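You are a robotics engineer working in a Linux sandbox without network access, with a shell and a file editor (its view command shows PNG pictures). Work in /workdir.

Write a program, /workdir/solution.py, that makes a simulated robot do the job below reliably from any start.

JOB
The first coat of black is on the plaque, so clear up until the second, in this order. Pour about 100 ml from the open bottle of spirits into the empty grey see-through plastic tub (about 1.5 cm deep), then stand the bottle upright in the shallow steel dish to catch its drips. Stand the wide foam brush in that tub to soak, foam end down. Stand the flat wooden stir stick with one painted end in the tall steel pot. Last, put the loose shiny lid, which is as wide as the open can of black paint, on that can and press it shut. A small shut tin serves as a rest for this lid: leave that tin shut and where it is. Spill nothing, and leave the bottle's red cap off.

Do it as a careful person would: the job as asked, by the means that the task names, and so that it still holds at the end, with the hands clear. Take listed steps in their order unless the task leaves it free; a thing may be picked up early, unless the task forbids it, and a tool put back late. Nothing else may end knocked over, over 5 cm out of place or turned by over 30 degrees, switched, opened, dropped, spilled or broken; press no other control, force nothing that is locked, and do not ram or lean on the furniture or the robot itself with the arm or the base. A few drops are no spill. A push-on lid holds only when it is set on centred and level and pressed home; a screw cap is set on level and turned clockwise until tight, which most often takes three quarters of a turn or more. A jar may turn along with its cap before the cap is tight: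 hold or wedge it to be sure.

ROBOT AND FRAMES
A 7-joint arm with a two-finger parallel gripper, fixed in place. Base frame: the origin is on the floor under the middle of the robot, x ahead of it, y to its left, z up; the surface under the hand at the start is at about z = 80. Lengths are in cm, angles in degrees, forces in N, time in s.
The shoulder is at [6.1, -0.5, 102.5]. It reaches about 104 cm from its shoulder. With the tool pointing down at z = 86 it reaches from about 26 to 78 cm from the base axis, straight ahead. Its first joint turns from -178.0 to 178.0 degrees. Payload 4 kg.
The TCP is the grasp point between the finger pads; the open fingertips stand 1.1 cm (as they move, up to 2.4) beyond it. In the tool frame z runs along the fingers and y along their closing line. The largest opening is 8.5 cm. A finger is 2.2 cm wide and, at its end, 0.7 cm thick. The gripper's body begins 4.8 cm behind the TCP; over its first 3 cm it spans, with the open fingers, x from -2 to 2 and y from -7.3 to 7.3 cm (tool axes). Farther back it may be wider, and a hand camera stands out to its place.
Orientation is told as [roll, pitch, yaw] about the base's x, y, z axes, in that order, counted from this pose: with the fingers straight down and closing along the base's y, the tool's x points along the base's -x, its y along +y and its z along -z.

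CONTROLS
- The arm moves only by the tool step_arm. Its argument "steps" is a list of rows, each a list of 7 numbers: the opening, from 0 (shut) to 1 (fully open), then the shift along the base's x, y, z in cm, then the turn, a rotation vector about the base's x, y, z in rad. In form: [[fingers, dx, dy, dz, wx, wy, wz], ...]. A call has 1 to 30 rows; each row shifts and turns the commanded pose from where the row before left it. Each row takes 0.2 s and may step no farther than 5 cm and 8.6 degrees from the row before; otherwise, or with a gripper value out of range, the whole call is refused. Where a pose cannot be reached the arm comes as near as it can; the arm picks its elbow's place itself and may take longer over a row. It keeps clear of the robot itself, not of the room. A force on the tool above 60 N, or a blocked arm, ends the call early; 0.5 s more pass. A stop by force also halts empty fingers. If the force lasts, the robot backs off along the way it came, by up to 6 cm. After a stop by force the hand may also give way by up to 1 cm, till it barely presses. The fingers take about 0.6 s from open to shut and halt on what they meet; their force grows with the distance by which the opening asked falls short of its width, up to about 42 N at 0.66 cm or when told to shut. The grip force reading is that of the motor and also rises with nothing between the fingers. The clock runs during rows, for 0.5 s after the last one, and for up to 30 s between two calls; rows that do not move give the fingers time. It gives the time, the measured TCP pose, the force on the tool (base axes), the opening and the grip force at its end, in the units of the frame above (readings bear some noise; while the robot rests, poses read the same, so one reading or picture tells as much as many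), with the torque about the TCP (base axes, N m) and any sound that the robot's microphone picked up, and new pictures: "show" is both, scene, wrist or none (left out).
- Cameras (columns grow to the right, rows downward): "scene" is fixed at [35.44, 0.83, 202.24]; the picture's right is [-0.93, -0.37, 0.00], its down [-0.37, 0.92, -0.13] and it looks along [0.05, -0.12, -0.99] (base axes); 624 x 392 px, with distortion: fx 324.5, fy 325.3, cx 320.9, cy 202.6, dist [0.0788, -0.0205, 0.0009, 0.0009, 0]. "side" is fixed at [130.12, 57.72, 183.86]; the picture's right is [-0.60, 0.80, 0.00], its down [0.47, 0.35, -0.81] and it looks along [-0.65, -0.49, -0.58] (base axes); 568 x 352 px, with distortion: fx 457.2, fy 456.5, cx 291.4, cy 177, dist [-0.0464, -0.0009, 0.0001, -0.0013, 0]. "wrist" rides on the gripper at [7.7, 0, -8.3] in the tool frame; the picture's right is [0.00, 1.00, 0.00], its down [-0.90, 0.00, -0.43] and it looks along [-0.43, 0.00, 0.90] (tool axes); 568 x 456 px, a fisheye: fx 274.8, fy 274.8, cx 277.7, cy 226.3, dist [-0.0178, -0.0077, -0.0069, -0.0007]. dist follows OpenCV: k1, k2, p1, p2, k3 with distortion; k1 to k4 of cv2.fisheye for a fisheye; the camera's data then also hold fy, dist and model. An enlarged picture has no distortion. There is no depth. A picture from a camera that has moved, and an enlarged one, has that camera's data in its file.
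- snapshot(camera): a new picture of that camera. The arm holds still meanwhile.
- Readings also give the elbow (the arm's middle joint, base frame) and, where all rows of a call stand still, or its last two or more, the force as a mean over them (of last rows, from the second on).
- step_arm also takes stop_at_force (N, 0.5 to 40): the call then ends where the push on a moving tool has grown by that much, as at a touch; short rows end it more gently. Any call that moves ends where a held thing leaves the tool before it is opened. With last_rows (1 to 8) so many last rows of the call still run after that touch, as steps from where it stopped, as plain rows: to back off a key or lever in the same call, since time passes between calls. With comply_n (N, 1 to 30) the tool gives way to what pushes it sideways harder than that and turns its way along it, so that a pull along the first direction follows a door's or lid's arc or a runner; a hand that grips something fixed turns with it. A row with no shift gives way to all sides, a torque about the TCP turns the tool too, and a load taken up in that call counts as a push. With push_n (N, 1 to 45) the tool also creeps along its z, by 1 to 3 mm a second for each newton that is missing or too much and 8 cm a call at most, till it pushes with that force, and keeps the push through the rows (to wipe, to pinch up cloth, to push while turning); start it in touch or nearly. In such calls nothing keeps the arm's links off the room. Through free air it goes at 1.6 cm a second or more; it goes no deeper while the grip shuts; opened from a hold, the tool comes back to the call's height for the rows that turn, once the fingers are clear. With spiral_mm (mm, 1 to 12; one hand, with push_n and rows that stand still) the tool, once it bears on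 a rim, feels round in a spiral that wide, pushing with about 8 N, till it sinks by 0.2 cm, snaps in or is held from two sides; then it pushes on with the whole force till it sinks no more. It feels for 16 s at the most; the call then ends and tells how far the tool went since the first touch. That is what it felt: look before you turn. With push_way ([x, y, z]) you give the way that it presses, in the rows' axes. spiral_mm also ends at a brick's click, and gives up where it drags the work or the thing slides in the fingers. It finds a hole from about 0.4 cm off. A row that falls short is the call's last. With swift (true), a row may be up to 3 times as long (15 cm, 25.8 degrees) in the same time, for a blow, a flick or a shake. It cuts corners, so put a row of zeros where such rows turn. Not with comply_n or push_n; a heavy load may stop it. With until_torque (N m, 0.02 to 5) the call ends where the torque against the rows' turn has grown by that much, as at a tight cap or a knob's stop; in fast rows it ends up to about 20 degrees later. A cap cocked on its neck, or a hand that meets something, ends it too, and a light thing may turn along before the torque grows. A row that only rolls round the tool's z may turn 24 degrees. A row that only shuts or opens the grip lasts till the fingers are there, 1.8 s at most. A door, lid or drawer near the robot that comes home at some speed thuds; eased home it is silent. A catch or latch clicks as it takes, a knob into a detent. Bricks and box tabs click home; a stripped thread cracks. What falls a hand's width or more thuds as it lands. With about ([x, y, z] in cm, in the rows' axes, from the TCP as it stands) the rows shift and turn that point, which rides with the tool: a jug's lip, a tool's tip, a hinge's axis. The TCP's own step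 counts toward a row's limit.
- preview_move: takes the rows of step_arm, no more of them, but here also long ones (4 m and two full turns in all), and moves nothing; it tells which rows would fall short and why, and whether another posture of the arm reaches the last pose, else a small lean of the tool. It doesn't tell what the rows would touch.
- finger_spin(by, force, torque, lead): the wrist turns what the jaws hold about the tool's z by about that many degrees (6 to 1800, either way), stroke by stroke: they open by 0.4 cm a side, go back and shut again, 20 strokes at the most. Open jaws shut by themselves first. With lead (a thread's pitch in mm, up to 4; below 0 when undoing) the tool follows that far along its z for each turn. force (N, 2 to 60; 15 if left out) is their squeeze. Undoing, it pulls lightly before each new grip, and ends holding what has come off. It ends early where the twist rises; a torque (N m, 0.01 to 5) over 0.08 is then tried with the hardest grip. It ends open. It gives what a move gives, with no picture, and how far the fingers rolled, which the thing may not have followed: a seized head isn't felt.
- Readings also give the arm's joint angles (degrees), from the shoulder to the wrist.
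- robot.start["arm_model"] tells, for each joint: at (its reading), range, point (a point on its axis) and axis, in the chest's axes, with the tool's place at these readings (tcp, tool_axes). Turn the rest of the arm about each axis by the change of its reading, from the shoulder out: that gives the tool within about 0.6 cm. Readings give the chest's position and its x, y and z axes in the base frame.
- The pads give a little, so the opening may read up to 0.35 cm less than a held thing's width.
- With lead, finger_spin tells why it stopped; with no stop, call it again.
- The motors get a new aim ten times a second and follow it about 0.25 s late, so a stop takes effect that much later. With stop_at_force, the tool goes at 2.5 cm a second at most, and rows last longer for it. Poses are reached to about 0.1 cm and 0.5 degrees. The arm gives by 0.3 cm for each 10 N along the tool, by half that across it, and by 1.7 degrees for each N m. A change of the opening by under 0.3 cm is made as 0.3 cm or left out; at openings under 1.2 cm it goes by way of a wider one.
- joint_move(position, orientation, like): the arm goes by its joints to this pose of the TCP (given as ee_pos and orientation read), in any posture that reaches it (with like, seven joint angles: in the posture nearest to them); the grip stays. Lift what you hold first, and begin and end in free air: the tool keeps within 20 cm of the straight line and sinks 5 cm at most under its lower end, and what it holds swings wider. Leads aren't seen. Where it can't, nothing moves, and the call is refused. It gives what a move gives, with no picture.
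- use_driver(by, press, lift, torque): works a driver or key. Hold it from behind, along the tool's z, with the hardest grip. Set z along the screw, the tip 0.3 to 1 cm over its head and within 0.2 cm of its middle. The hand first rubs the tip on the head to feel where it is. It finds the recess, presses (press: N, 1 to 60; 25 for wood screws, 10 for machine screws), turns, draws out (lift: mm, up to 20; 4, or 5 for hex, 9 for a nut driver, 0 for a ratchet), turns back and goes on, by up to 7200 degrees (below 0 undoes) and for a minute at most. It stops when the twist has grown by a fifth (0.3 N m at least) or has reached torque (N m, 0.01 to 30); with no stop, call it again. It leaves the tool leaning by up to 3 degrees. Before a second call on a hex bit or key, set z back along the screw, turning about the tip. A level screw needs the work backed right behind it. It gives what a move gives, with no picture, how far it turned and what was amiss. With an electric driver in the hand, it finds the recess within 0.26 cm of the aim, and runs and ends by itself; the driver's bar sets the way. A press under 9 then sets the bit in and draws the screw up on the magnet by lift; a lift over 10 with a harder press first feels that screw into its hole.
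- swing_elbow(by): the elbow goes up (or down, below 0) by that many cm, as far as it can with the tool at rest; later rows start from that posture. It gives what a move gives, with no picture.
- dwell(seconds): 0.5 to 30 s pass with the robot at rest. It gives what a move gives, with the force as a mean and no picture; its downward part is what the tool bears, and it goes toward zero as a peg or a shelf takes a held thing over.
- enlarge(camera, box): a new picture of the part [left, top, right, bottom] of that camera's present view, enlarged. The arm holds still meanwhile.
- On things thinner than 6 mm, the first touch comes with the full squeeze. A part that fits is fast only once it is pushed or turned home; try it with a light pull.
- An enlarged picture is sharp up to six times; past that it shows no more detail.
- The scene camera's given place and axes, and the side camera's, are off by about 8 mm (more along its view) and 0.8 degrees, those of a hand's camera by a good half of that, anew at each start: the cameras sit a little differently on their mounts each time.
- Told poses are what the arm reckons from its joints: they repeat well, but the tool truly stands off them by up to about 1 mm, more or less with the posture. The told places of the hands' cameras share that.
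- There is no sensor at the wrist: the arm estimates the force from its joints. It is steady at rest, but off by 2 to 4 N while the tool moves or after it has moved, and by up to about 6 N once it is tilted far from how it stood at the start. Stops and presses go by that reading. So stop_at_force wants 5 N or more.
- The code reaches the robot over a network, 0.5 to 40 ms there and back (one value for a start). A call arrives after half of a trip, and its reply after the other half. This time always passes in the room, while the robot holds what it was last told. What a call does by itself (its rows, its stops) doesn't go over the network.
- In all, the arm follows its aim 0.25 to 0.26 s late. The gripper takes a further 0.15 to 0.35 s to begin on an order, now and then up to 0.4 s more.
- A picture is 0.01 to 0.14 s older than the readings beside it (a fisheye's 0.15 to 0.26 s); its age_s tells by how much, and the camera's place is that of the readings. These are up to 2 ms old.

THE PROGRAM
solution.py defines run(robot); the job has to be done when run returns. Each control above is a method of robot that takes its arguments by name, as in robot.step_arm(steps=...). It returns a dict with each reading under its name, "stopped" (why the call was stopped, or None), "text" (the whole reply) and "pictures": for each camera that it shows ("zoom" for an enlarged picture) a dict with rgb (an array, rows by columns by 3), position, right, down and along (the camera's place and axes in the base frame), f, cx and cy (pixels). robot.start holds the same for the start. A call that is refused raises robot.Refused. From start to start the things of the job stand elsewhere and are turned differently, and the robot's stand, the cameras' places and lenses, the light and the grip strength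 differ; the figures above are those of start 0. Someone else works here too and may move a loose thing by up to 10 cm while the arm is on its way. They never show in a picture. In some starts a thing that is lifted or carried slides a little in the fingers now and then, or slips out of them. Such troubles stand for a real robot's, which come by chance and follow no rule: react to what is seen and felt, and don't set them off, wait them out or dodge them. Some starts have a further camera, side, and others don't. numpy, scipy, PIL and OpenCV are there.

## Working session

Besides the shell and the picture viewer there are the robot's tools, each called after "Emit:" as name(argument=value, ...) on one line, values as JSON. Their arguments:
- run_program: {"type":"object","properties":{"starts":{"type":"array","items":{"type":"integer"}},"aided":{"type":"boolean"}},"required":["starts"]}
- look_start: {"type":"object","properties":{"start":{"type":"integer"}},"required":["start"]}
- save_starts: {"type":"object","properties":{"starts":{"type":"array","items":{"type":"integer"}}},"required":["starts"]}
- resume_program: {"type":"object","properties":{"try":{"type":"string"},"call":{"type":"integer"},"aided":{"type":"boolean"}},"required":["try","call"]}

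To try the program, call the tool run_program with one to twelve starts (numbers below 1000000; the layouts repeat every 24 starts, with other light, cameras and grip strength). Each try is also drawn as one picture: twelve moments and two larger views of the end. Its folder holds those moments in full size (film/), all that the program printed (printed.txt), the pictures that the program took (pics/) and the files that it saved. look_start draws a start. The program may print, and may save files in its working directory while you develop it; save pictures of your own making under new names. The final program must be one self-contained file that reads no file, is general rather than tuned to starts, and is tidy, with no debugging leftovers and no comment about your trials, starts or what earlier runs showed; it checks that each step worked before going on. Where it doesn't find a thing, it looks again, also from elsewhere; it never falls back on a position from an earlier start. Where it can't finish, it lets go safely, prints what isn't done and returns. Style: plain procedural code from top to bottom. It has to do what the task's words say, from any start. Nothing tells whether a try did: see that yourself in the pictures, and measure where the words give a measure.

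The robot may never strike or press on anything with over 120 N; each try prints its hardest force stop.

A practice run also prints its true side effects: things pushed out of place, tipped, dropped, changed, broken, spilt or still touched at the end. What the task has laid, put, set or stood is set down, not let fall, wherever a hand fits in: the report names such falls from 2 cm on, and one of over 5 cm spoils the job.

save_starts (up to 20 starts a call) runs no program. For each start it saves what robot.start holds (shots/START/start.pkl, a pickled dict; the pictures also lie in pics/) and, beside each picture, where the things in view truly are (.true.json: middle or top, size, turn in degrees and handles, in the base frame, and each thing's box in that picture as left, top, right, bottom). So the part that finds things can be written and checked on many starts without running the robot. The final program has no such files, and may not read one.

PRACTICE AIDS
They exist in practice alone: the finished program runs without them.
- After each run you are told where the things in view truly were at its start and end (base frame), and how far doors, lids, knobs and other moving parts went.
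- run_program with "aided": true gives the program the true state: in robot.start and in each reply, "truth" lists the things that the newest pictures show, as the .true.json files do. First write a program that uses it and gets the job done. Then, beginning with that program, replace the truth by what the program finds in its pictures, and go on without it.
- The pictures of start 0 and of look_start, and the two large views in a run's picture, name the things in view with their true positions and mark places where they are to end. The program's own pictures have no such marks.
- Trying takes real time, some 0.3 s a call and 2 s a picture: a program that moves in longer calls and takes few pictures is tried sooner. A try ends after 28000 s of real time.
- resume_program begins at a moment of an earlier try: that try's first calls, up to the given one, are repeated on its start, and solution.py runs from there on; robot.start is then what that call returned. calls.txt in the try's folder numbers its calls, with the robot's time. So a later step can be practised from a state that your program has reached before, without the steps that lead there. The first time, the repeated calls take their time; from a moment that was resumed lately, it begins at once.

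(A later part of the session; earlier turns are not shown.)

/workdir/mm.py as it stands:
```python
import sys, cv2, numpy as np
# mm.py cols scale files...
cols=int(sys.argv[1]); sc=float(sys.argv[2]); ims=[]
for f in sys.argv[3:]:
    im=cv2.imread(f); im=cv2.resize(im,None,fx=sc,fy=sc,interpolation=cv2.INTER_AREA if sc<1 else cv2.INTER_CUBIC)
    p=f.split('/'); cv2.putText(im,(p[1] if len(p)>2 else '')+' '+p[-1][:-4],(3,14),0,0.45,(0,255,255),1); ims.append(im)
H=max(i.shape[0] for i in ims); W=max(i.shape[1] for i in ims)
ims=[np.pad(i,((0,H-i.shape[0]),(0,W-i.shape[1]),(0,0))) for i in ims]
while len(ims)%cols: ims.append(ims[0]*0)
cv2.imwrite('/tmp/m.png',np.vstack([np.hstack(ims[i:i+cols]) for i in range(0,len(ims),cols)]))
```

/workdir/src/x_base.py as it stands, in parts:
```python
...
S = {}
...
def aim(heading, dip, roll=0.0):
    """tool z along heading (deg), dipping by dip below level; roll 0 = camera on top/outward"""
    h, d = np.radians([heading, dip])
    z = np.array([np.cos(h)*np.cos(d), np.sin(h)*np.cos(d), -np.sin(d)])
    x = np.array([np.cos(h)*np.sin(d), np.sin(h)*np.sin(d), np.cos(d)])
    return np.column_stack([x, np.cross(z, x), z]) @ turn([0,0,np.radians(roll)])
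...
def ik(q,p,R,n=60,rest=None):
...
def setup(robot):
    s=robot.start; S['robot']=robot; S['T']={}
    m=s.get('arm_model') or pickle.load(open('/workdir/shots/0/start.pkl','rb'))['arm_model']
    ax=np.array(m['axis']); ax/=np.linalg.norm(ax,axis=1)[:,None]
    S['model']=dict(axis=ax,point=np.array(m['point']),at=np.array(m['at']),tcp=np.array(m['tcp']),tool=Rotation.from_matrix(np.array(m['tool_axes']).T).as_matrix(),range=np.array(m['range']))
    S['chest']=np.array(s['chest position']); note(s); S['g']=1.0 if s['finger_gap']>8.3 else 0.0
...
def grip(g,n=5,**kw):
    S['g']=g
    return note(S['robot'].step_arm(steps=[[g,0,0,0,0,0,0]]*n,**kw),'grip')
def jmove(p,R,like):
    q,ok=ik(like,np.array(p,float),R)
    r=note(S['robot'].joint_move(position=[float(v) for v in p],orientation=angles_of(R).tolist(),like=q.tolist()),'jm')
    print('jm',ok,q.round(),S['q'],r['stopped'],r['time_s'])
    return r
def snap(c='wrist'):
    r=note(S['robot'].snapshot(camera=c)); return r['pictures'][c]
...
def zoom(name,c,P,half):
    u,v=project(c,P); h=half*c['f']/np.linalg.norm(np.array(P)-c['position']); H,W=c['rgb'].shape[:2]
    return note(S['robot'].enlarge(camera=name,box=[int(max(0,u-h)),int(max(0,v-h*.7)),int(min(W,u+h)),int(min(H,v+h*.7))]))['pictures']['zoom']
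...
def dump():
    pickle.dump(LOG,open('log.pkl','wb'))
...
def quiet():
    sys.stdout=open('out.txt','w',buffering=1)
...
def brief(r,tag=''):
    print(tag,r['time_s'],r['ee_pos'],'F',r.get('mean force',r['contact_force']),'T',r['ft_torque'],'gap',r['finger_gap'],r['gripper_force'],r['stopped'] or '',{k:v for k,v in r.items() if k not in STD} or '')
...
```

Emit:
run_program(starts=[24], aided=true)

```text
start 24: the program ran to its end; ended at 143 s after 131 calls; force stops 0; side effects: spirits is still touched; picture: runs/005_start24/film.png
truly, at the start (base frame, cm): spirits bottle middle [59.1, 28.1, 92.1], turned -37.0 degrees; rinsing tub middle [55.2, 4.0, 84.7], turned 128.0 degrees; dish top [30.5, 14.7, 80.4], turned -19.0 degrees; wide foam brush middle [61.3, -28.2, 80.8], turned -114.0 degrees; stir stick middle [46.0, -2.0, 80.2], turned -90.0 degrees; brush pot middle [27.5, -49.2, 85.2], turned -129.0 degrees; black enamel can middle [80.4, -13.8, 85.4], turned -111.0 degrees; black enamel can lid middle [38.0, -25.0, 87.9], turned -90.0 degrees; small enamel tin middle [38.0, -25.0, 83.5], turned -90.0 degrees; wide foam brush head middle [57.9, -35.8, 81.1]
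truly, at the end (base frame, cm): spirits bottle middle [59.0, 28.1, 99.2], turned -47.0 degrees; rinsing tub middle [55.2, 4.0, 84.7], turned 128.0 degrees; dish top [30.5, 14.7, 80.4], turned -19.0 degrees; wide foam brush middle [61.3, -28.2, 80.8], turned -114.0 degrees; stir stick middle [46.0, -2.0, 80.2], turned -90.0 degrees; brush pot middle [27.5, -49.2, 85.2], turned -129.0 degrees; black enamel can middle [80.4, -13.8, 85.4], turned -111.0 degrees; dust rag middle [80.2, 23.3, 80.3], its own corners [[65.9, 36.0, 80.3], [67.3, 10.0, 80.4], [93.6, 11.2, 80.3], [92.1, 37.1, 80.4]], 100% lying open; steel parts dish middle [30.5, 14.7, 82.0], turned -19.0 degrees
```

```bash
cd /workdir; d=$(ls -d runs/* | tail -1); cat $d/out.txt | grep -v "^   {" | cut -c1-200; grep "^   {" $d/out.txt | tail -1; ls $d/pics/*.png | xargs -n1 basename | tr '\n' ' '
```

```text
jm False [ 24.  16.  -4. 143.  -0. -63.   1.] [-26.   48.2 -84.8 145.  -27.1 -76.9  55.7] None 10.8
pre 17.1 [59.08, 28.1, 92.0] F [1.42, -0.28, -0.99] T [-0.02, -0.25, 0.32] gap 8.52 0.1  
grip 19.3 [59.05, 28.08, 92.03] F [1.32, -0.39, -0.97] T [-0.01, -0.27, 0.31] gap 7.16 20.0  
lift 21.0 [59.19, 28.03, 99.98] F [0.4, 0.9, -6.3] T [0.1, -0.37, -0.12] gap 7.16 20.7  
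held 23.6 [59.17, 28.02, 99.96] F [0.43, 0.84, -5.85] T [0.06, -0.29, -0.12] gap 7.16 20.9  
held 26.1 [59.17, 28.02, 99.96] F [0.45, 0.84, -5.82] T [0.06, -0.31, -0.14] gap 7.16 20.4  
held 28.7 [59.17, 28.02, 99.96] F [0.4, 0.88, -5.82] T [0.05, -0.27, -0.16] gap 7.16 19.9  
held 31.2 [59.17, 28.02, 99.96] F [0.39, 0.89, -5.81] T [0.07, -0.28, -0.12] gap 7.16 20.3  
up 35.9 [59.16, 28.1, 100.08] F [0.13, -0.05, -5.57] T [0.03, -0.46, 0.07] gap 7.16 20.5  
down 40.7 [59.14, 28.12, 99.97] F [0.4, 0.41, -4.38] T [0.15, -0.43, 0.32] gap 7.16 20.3  
up 45.4 [59.13, 28.07, 100.06] F [1.67, 0.95, -5.8] T [0.08, -0.5, -0.02] gap 7.12 20.2  
down 50.2 [59.07, 28.12, 99.97] F [0.85, -0.32, -3.59] T [0.07, -0.22, 0.47] gap 7.08 19.1  
up 54.9 [59.1, 28.14, 99.99] F [0.63, 0.36, -6.02] T [0.12, -0.34, -0.09] gap 7.08 18.7  
down 59.9 [59.03, 28.05, 100.02] F [1.82, 0.38, -3.96] T [0.07, -0.15, 0.38] gap 7.04 17.7  
58 67.7 [55.92, 20.29, 99.0] F [0.4, 0.1, -4.6] T [-0.06, -0.21, 0.2] gap 6.96 20.2  {'out of reach, approached as far as the arm can': 'row 3 (row 3: joint 4 at its end (1 is at the shoulder); short 
58 69.2 [55.92, 20.3, 99.01] F [0.51, 0.09, -4.66] T [-0.04, -0.23, 0.23] gap 6.96 20.7  
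58 70.8 [55.91, 20.3, 99.0] F [0.5, 0.08, -4.66] T [-0.06, -0.23, 0.19] gap 6.96 20.5  
61 73.2 [55.99, 20.13, 98.55] F [0.8, 0.4, -5.4] T [0.08, -0.32, 0.21] gap 6.96 21.0  {'out of reach, approached as far as the arm can': 'row 3 (row 3: joint 4 at its end (1 is at the shoulder); short
61 74.7 [55.99, 20.14, 98.56] F [0.67, 0.36, -5.25] T [0.09, -0.3, 0.2] gap 6.96 21.0  
61 76.2 [55.99, 20.14, 98.56] F [0.66, 0.37, -5.25] T [0.08, -0.31, 0.22] gap 6.96 20.4  
64 78.6 [56.03, 19.92, 98.12] F [0.6, 0.4, -4.7] T [-0.04, -0.32, 0.23] gap 6.96 20.5  {'out of reach, approached as far as the arm can': 'row 3 (row 3: joint 4 at its end (1 is at the shoulder); shor
64 80.1 [56.03, 19.93, 98.12] F [0.67, 0.37, -4.69] T [-0.04, -0.31, 0.2] gap 6.96 20.2  
64 81.7 [56.03, 19.93, 98.12] F [0.68, 0.39, -4.71] T [-0.03, -0.31, 0.21] gap 6.96 20.6  
67 84.1 [56.15, 19.82, 97.73] F [1.7, 1.3, -4.7] T [-0.04, -0.33, 0.15] gap 6.96 20.5  {'out of reach, approached as far as the arm can': 'row 3 (row 3: joint 4 at its end (1 is at the shoulder); shor
67 85.6 [56.13, 19.84, 97.73] F [1.79, 1.41, -4.72] T [-0.04, -0.35, 0.16] gap 6.96 20.4  
67 87.1 [56.13, 19.84, 97.74] F [1.79, 1.43, -4.75] T [-0.03, -0.34, 0.18] gap 6.96 20.8  
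70 89.5 [56.19, 19.69, 97.33] F [0.9, 0.2, -4.2] T [0.02, -0.25, 0.28] gap 6.96 20.3  {'out of reach, approached as far as the arm can': 'row 3 (row 3: joint 4 at its end (1 is at the shoulder); short
70 91.0 [56.19, 19.69, 97.35] F [0.93, 0.17, -4.26] T [0.02, -0.27, 0.28] gap 6.96 20.4  
70 92.6 [56.19, 19.69, 97.34] F [0.92, 0.18, -4.27] T [0.01, -0.23, 0.31] gap 6.96 20.4  
73 95.0 [56.13, 19.57, 96.96] F [0.5, 0.4, -4.8] T [0.02, -0.35, 0.12] gap 6.96 20.4  {'out of reach, approached as far as the arm can': 'row 3 (row 3: joint 4 at its end (1 is at the shoulder); short
73 96.5 [56.13, 19.56, 96.98] F [0.54, 0.26, -4.91] T [0.03, -0.38, 0.13] gap 6.96 20.3  
73 98.1 [56.13, 19.56, 96.98] F [0.54, 0.26, -4.9] T [0.02, -0.37, 0.12] gap 6.96 20.6  
76 100.5 [56.17, 19.38, 96.57] F [0.6, 1.4, -4.1] T [-0.16, -0.31, 0.04] gap 6.96 20.7  {'out of reach, approached as far as the arm can': 'row 3 (row 3: joint 4 at its end (1 is at the shoulder); sho
76 102.0 [56.17, 19.38, 96.6] F [0.57, 1.34, -4.09] T [-0.16, -0.27, 0.03] gap 6.96 20.3  
76 103.5 [56.16, 19.38, 96.6] F [0.59, 1.34, -4.08] T [-0.16, -0.29, 0.05] gap 6.96 20.3  
79 105.9 [56.13, 19.28, 96.28] F [0.3, 0.8, -5.5] T [-0.06, -0.41, 0.02] gap 6.96 21.0  {'out of reach, approached as far as the arm can': 'row 3 (row 3: joint 4 at its end (1 is at the shoulder); sho
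79 107.5 [56.13, 19.29, 96.3] F [0.27, 0.86, -5.59] T [-0.03, -0.4, 0.03] gap 6.96 20.2  
79 109.0 [56.13, 19.29, 96.3] F [0.26, 0.88, -5.59] T [-0.05, -0.41, 0.04] gap 6.96 20.1  
82 111.4 [56.1, 19.14, 96.05] F [1.2, 0.5, -4.3] T [0.01, -0.17, 0.26] gap 6.96 21.0  {'out of reach, approached as far as the arm can': 'row 3 (row 3: joint 4 at its end (1 is at the shoulder); short
82 112.9 [56.1, 19.14, 96.07] F [1.15, 0.54, -4.3] T [-0.01, -0.16, 0.23] gap 6.96 20.1  
82 114.4 [56.1, 19.14, 96.06] F [1.16, 0.54, -4.3] T [-0.01, -0.15, 0.24] gap 6.96 20.8  
85 116.8 [55.98, 19.05, 95.8] F [1.4, 0.1, -4.5] T [0.14, -0.37, 0.24] gap 6.96 20.7  {'out of reach, approached as far as the arm can': 'row 3 (row 3: joint 4 at its end (1 is at the shoulder); short
85 118.4 [55.98, 19.07, 95.8] F [1.44, 0.13, -4.5] T [0.13, -0.36, 0.23] gap 6.96 20.7  
85 119.9 [55.98, 19.07, 95.8] F [1.44, 0.09, -4.49] T [0.15, -0.36, 0.25] gap 6.96 20.5  
STOP stopped in row 15: the arm was blocked (upper arm on something outside); the commanded pose is now the measured one
88 124.7 [55.83, 18.97, 96.17] F [1.2, 3.7, -3.4] T [-0.04, -0.41, -0.02] gap 6.96 20.8 stopped in row 15: the arm was blocked (upper arm on something outside); the commanded pose is now the measured 
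88 126.2 [55.71, 19.06, 96.17] F [0.62, 0.32, -4.72] T [-0.04, -0.57, 0.12] gap 6.96 20.3  {'the upper arm leant on something, up to 17 N': '', 'hardest press of base, trunk or arm so far': '58 N', 's
88 127.7 [55.7, 19.09, 96.17] F [0.78, 0.56, -5.45] T [-0.03, -0.4, 0.13] gap 6.96 20.5  {'the upper arm leant on something, up to 9 N': '', 'hardest press of base, trunk or arm so far': '58 N', 'stop
STOP stopped in row 4: the arm was blocked (upper arm on something outside); the commanded pose is now the measured one
91 130.3 [55.78, 18.59, 96.71] F [1.5, -2.2, -5.4] T [-0.15, -0.52, 0.3] gap 6.96 20.3 stopped in row 4: the arm was blocked (upper arm on something outside); the commanded pose is now the measured on
91 131.8 [55.72, 18.8, 96.71] F [0.65, 0.88, -4.75] T [0.03, -0.36, -0.19] gap 6.96 20.5  {'the upper arm leant on something, up to 27 N': '', 'hardest press of base, trunk or arm so far': '66 N', 'st
91 133.4 [55.79, 18.75, 96.77] F [1.19, 0.64, -5.16] T [0.04, -0.36, -0.1] gap 6.96 20.5  {'the upper arm leant on something, up to 25 N': '', 'hardest press of base, trunk or arm so far': '66 N', 'st
up 142.6 [59.12, 28.14, 99.91] F [1.58, 0.42, -6.65] T [0.28, -0.47, 0.02] gap 6.96 20.2  {'hardest press of base, trunk or arm so far': '66 N', 'stops so far': 2}
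   {'name': 'rinsing tub', 'centre': [55.2, 4.0, 84.7], 'size': [10.0, 10.0, 9.5], 'yaw': 128.0, 'tilt': 0, 'foot_top_z': [80.0, 89.5]} {'name': 'spirits bottle', 'centre': [55.5, 19.3, 96.3], 'size': [7.6, 7.6, 24.3], 'yaw': -42.0, 'tilt': 54, 'foot_top_z': [85.3, 107.4]}
000_scene.png 000_side.png 000_wrist.png 003_wrist.png 005_wrist.png 009_wrist.png 012_wrist.png 052_zoom.png 053_zoom.png 054_wrist.png 060_zoom.png 061_zoom.png 062_wrist.png 068_zoom.png 069_zoom.png 070_wrist.png 076_zoom.png 077_zoom.png 078_wrist.png 084_zoom.png 085_zoom.png 086_wrist.png 092_zoom.png 093_zoom.png 094_wrist.png 100_zoom.png 101_zoom.png 102_wrist.png 108_zoom.png 109_zoom.png 110_wrist.png 116_zoom.png 117_zoom.png 118_wrist.png 124_zoom.png 125_zoom.png 126_wrist.png 132_zoom.png 133_zoom.png 134_wrist.png 139_zoom.png 140_zoom.png 141_wrist.png 151_zoom.png 152_zoom.png 153_wrist.png 
```

View /workdir/runs/005_start24/film.png

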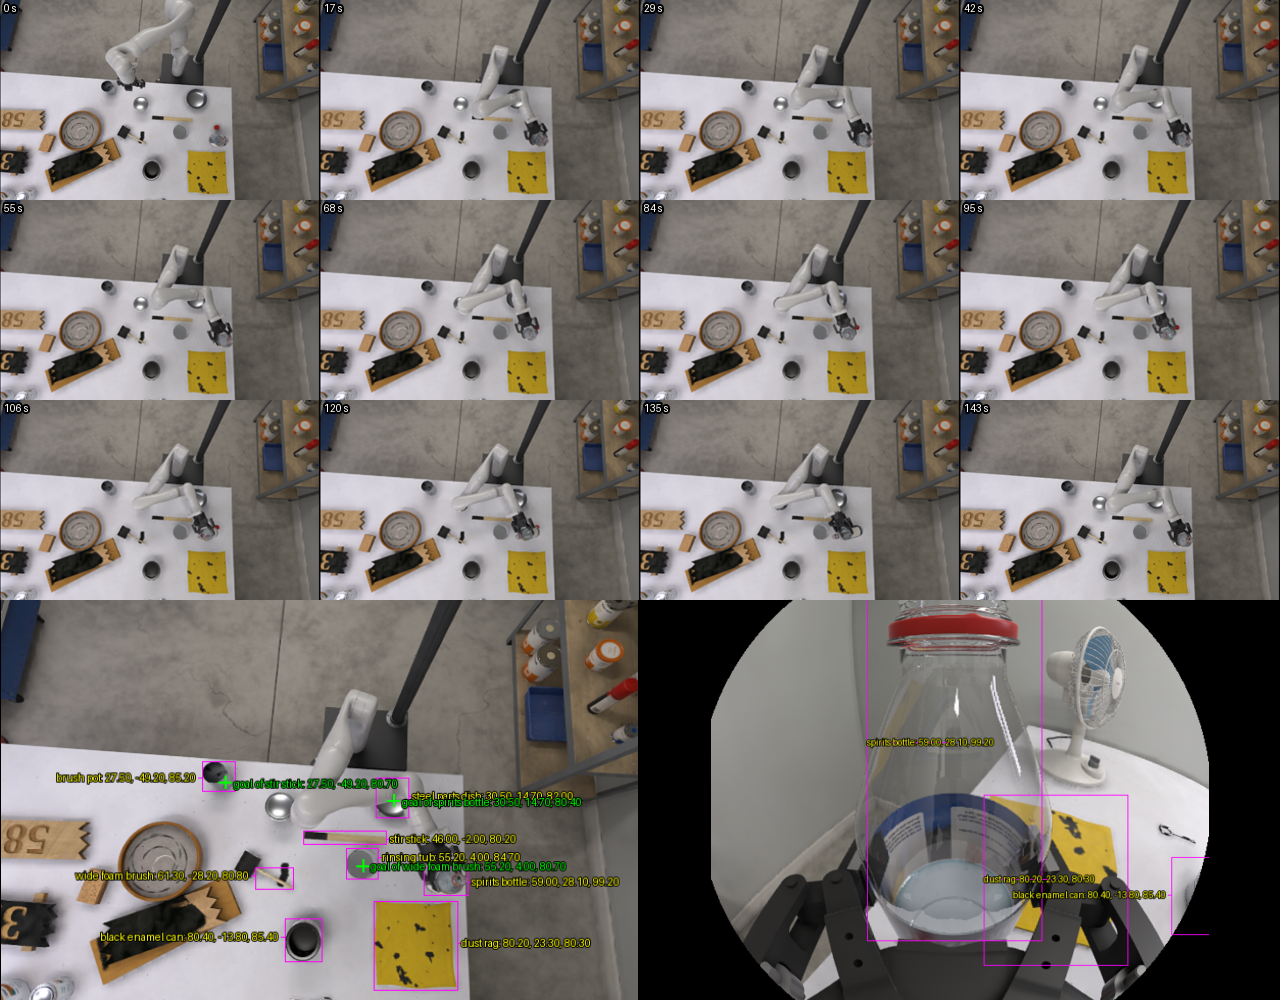

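```bash
cd /workdir; d=runs/005_start24; grep "^   {" $d/out.txt | sed 's/.*spirits bottle//'; python3 mm.py 4 0.7 $d/pics/{005,009,012,054,086,126}_wrist.png $d/pics/{052,124}_zoom.png; python3 - <<'E'
import pickle
for t,r in pickle.load(open('/workdir/runs/005_start24/log.pkl','rb'))[::6]: print(r['time_s'],r['orientation'],r['joint angles'],r['elbow'],r['finger_gap'])
E
```

```text
', 'centre': [55.8, 20.3, 98.3], 'size': [7.6, 7.6, 24.3], 'yaw': -53.0, 'tilt': 7, 'foot_top_z': [85.6, 111.0]}
', 'centre': [55.8, 20.2, 97.8], 'size': [7.6, 7.6, 24.3], 'yaw': -53.0, 'tilt': 11, 'foot_top_z': [85.0, 110.7]}
', 'centre': [55.9, 20.1, 97.4], 'size': [7.6, 7.6, 24.3], 'yaw': -53.0, 'tilt': 15, 'foot_top_z': [84.4, 110.4]}
', 'centre': [55.9, 20.0, 97.0], 'size': [7.6, 7.6, 24.3], 'yaw': -53.0, 'tilt': 19, 'foot_top_z': [84.0, 110.1]}
', 'centre': [56.0, 19.9, 96.6], 'size': [7.6, 7.6, 24.3], 'yaw': -53.0, 'tilt': 23, 'foot_top_z': [83.6, 109.7]}
', 'centre': [55.9, 19.8, 96.3], 'size': [7.6, 7.6, 24.3], 'yaw': -52.0, 'tilt': 27, 'foot_top_z': [83.3, 109.3]}
', 'centre': [55.9, 19.7, 95.9], 'size': [7.6, 7.6, 24.3], 'yaw': -52.0, 'tilt': 31, 'foot_top_z': [83.1, 108.8]}
', 'centre': [55.9, 19.6, 95.7], 'size': [7.6, 7.6, 24.3], 'yaw': -51.0, 'tilt': 34, 'foot_top_z': [83.0, 108.4]}
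', 'centre': [55.8, 19.5, 95.5], 'size': [7.6, 7.6, 24.3], 'yaw': -50.0, 'tilt': 38, 'foot_top_z': [83.0, 108.0]}
', 'centre': [55.7, 19.5, 95.2], 'size': [7.6, 7.6, 24.3], 'yaw': -49.0, 'tilt': 43, 'foot_top_z': [83.1, 107.4]}
', 'centre': [55.4, 19.6, 95.7], 'size': [7.6, 7.6, 24.3], 'yaw': -44.0, 'tilt': 52, 'foot_top_z': [84.5, 106.9]}
', 'centre': [55.5, 19.3, 96.3], 'size': [7.6, 7.6, 24.3], 'yaw': -42.0, 'tilt': 54, 'foot_top_z': [85.3, 107.4]}
0.0 [0.0, 0.0, 0.0] [-44.9, 8.8, 1.1, 85.7, -0.2, 85.4, -134.0] [10.21, -5.01, 144.09] 8.52
21.0 [-1.8, 79.5, -154.1] [-16.2, 63.1, -69.2, 133.5, -12.4, -77.9, 58.1] [41.5, -11.3, 122.09] 7.16
33.4 [-1.8, 79.6, -154.1] [-16.2, 62.9, -69.4, 133.4, -12.6, -77.8, 58.2] [41.5, -11.32, 122.19] 7.16
42.9 [-1.7, 79.7, -154.0] [-16.0, 63.2, -69.3, 133.6, -12.4, -78.4, 58.2] [41.59, -11.2, 121.98] 7.12
52.4 [-1.7, 79.7, -154.0] [-15.9, 63.2, -69.3, 133.5, -12.4, -78.4, 58.2] [41.6, -11.1, 121.99] 7.08
62.7 [-1.0, 79.9, -158.1] [-24.2, 79.7, -85.2, 145.0, -13.4, -95.1, 77.5] [43.2, -17.89, 110.7] 7.04
69.2 [-34.0, 77.5, 168.7] [-25.7, 82.7, -85.9, 144.9, -11.9, -94.0, 73.7] [43.1, -19.1, 108.4] 6.96
77.5 [-51.8, 73.5, 150.9] [-26.8, 85.4, -85.8, 145.0, -9.7, -93.0, 70.1] [42.9, -19.89, 106.5] 6.96
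85.6 [-61.5, 68.5, 141.8] [-28.9, 87.7, -85.9, 144.9, -8.1, -90.3, 66.6] [42.31, -21.31, 104.79] 6.96
93.9 [-68.0, 63.5, 135.5] [-30.2, 90.1, -85.5, 144.9, -5.9, -88.7, 62.8] [41.79, -22.11, 103.1] 6.96
102.0 [-72.6, 57.8, 131.3] [-31.9, 92.9, -85.5, 144.9, -3.8, -86.7, 59.4] [41.1, -23.19, 101.0] 6.96
110.2 [-76.2, 52.2, 128.4] [-33.5, 95.6, -85.4, 144.9, -1.7, -84.5, 55.8] [40.4, -24.08, 99.01] 6.96
118.4 [-78.9, 46.5, 125.9] [-34.6, 98.4, -85.2, 145.0, 0.6, -83.3, 52.1] [39.69, -24.6, 96.9] 6.96
129.1 [-84.3, 36.0, 123.1] [-37.6, 101.8, -84.9, 145.0, 4.7, -78.2, 44.0] [37.99, -26.09, 94.51] 6.96
135.7 [-85.0, 36.0, 122.4] [-37.7, 101.8, -84.9, 145.2, 5.4, -78.4, 43.9] [38.01, -26.2, 94.49] 6.96
```

View /tmp/m.png

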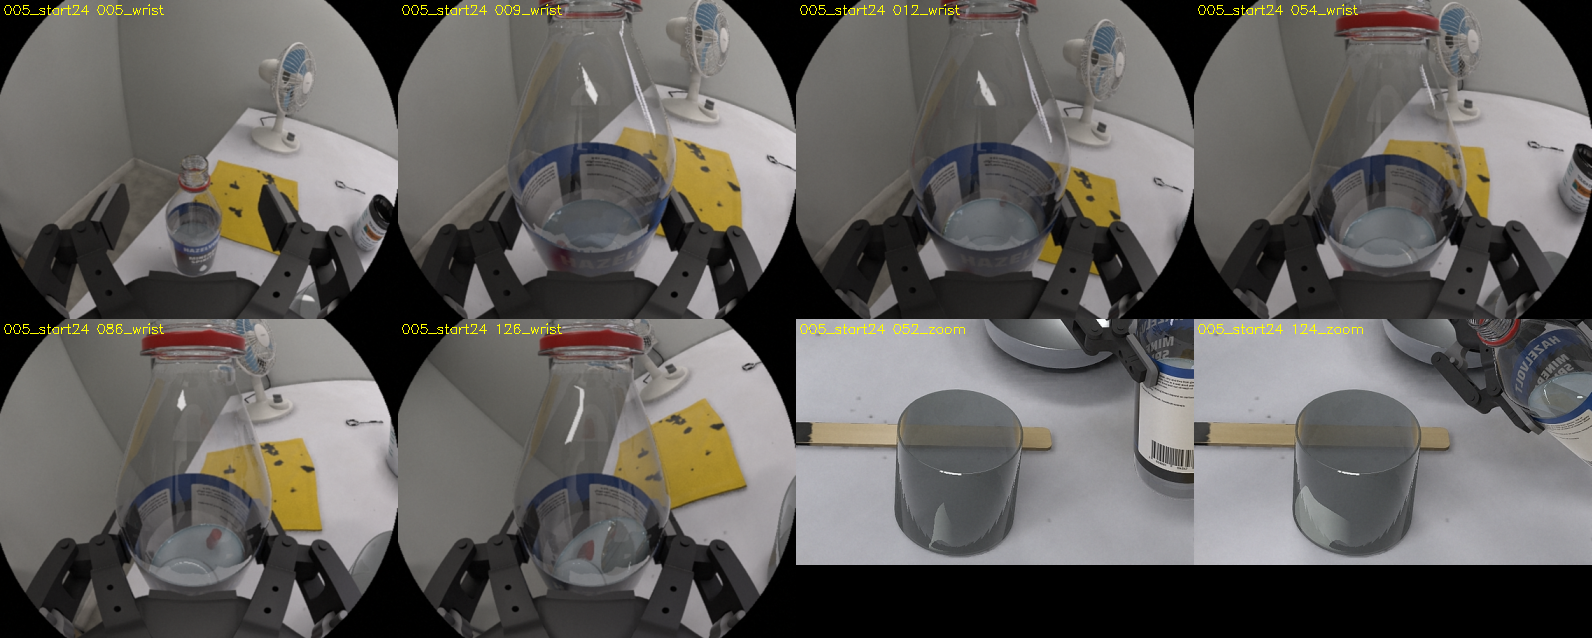

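```bash
cd /workdir
cat > src/e3.py <<'E'
def run(robot):
    quiet(); setup(robot); T=S['T']; cams=robot.start['pictures']
    R=aim(90,0,0); p=np.array([55,10,112.])
    q,ok=ik(np.array([-25,20,0,110,-90,-90,0.]),p,R); print(q,ok)
    for s in ([-25,20,0,110,90,-90,0.],[-25,20,0,110,-90,90,0.],[-25,20,0,110,90,90,0.],[-25,20,0,110,-90,-90,0.]):
        q,ok=ik(np.array(s),p,R); print(q,ok)
        if ok and abs(q[6])<100 and abs(q[2])<50: break
    jmove(p,R,q)
    zoom('side',cams['side'],p-R[:,2]*14,25); zoom('scene',cams['scene'],p-R[:,2]*14,25)
    grip(0,5)
    zoom('scene',cams['scene'],p-R[:,2]*5,11);  snap()
    grip(0.25,5); brief(S['r'])
    zoom('scene',cams['scene'],p-R[:,2]*5,11);  snap()
    dump()
E
cat src/x_base.py src/e3.py > solution.py; python3 - <<'E'
import sys; sys.path.insert(0,'/workdir')
from solution import *
def back(c,u,v,z):
    xy=cv2.undistortPoints(np.array([[[u,v]]],float),np.array([[c['f'],0,c['cx']],[0,c['fy'],c['cy']],[0,0,1]]),np.array(c['dist']))[0,0]
    d=c['along']+xy[0]*c['right']+xy[1]*c['down']; return (c['position']+d*(z-c['position'][2])/d[2]).round(1)
for s,u,v in ((24,388,140),(23,419,102),(18,483,193),(13,466,152),(2,448,195),(11,434,158)):
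    c=pickle.load(open(f'shots/{s}/start.pkl','rb'))['pictures']['scene']; print(s,back(c,u,v,75))
E
```

```text
24 [ 4.8 16.4 75. ]
23 [-4.5 17.9 75. ]
18 [-3.6 16.9 75. ]
13 [-5.  16.4 75. ]
2 [-4.7 16.7 75. ]
11 [-4.7 18.1 75. ]
```

Emit:
run_program(starts=[24])

```text
start 24: the program ran to its end; ended at 17 s after 9 calls; force stops 0; side effects: none; picture: runs/006_start24/film.png
truly, at the start (base frame, cm): spirits bottle middle [59.1, 28.1, 92.1], turned -37.0 degrees; rinsing tub middle [55.2, 4.0, 84.7], turned 128.0 degrees; dish top [30.5, 14.7, 80.4], turned -19.0 degrees; wide foam brush middle [61.3, -28.2, 80.8], turned -114.0 degrees; stir stick middle [46.0, -2.0, 80.2], turned -90.0 degrees; brush pot middle [27.5, -49.2, 85.2], turned -129.0 degrees; black enamel can middle [80.4, -13.8, 85.4], turned -111.0 degrees; black enamel can lid middle [38.0, -25.0, 87.9], turned -90.0 degrees; small enamel tin middle [38.0, -25.0, 83.5], turned -90.0 degrees; wide foam brush head middle [57.9, -35.8, 81.1]
truly, at the end (base frame, cm): spirits bottle middle [59.1, 28.1, 92.1], turned -37.0 degrees; rinsing tub middle [55.2, 4.0, 84.7], turned 128.0 degrees; dish top [30.5, 14.7, 80.4], turned -19.0 degrees; wide foam brush middle [61.3, -28.2, 80.8], turned -114.0 degrees; stir stick middle [46.0, -2.0, 80.2], turned -90.0 degrees; brush pot middle [27.5, -49.2, 85.2], turned -129.0 degrees; black enamel can middle [80.4, -13.8, 85.4], turned -111.0 degrees; lid middle [50.0, 30.0, 81.1], turned -90.0 degrees; steel parts dish middle [30.5, 14.7, 82.0], turned -19.0 degrees; dust rag middle [80.2, 23.3, 80.3], its own corners [[65.9, 36.0, 80.3], [67.3, 10.0, 80.4], [93.6, 11.2, 80.3], [92.1, 37.1, 80.4]], 100% lying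 open
```

```bash
cd /workdir; d=$(ls -d runs/* | tail -1); cat $d/out.txt; python3 mm.py 3 0.9 $(ls $d/pics/*.png | tail -n +4)
```

```text
[  -5.02347374  111.24676149  152.89856147   85.92414471  -94.33385422
 -115.          173.        ] False
[ -24.02321814   44.5106842    -1.35281177   86.13840021  106.17612794
 -106.69839221  -47.16320099] True
jm True [ -24.   45.   -1.   86.  106. -107.  -47.] [ -24.3   44.5   -1.8   86.2  106.4 -106.5  -47.1] None 12.4
 16.6 [54.96, 10.0, 112.03] F [-0.61, 0.04, -1.88] T [0.46, -0.17, -0.13] gap 2.08 0.0  
```

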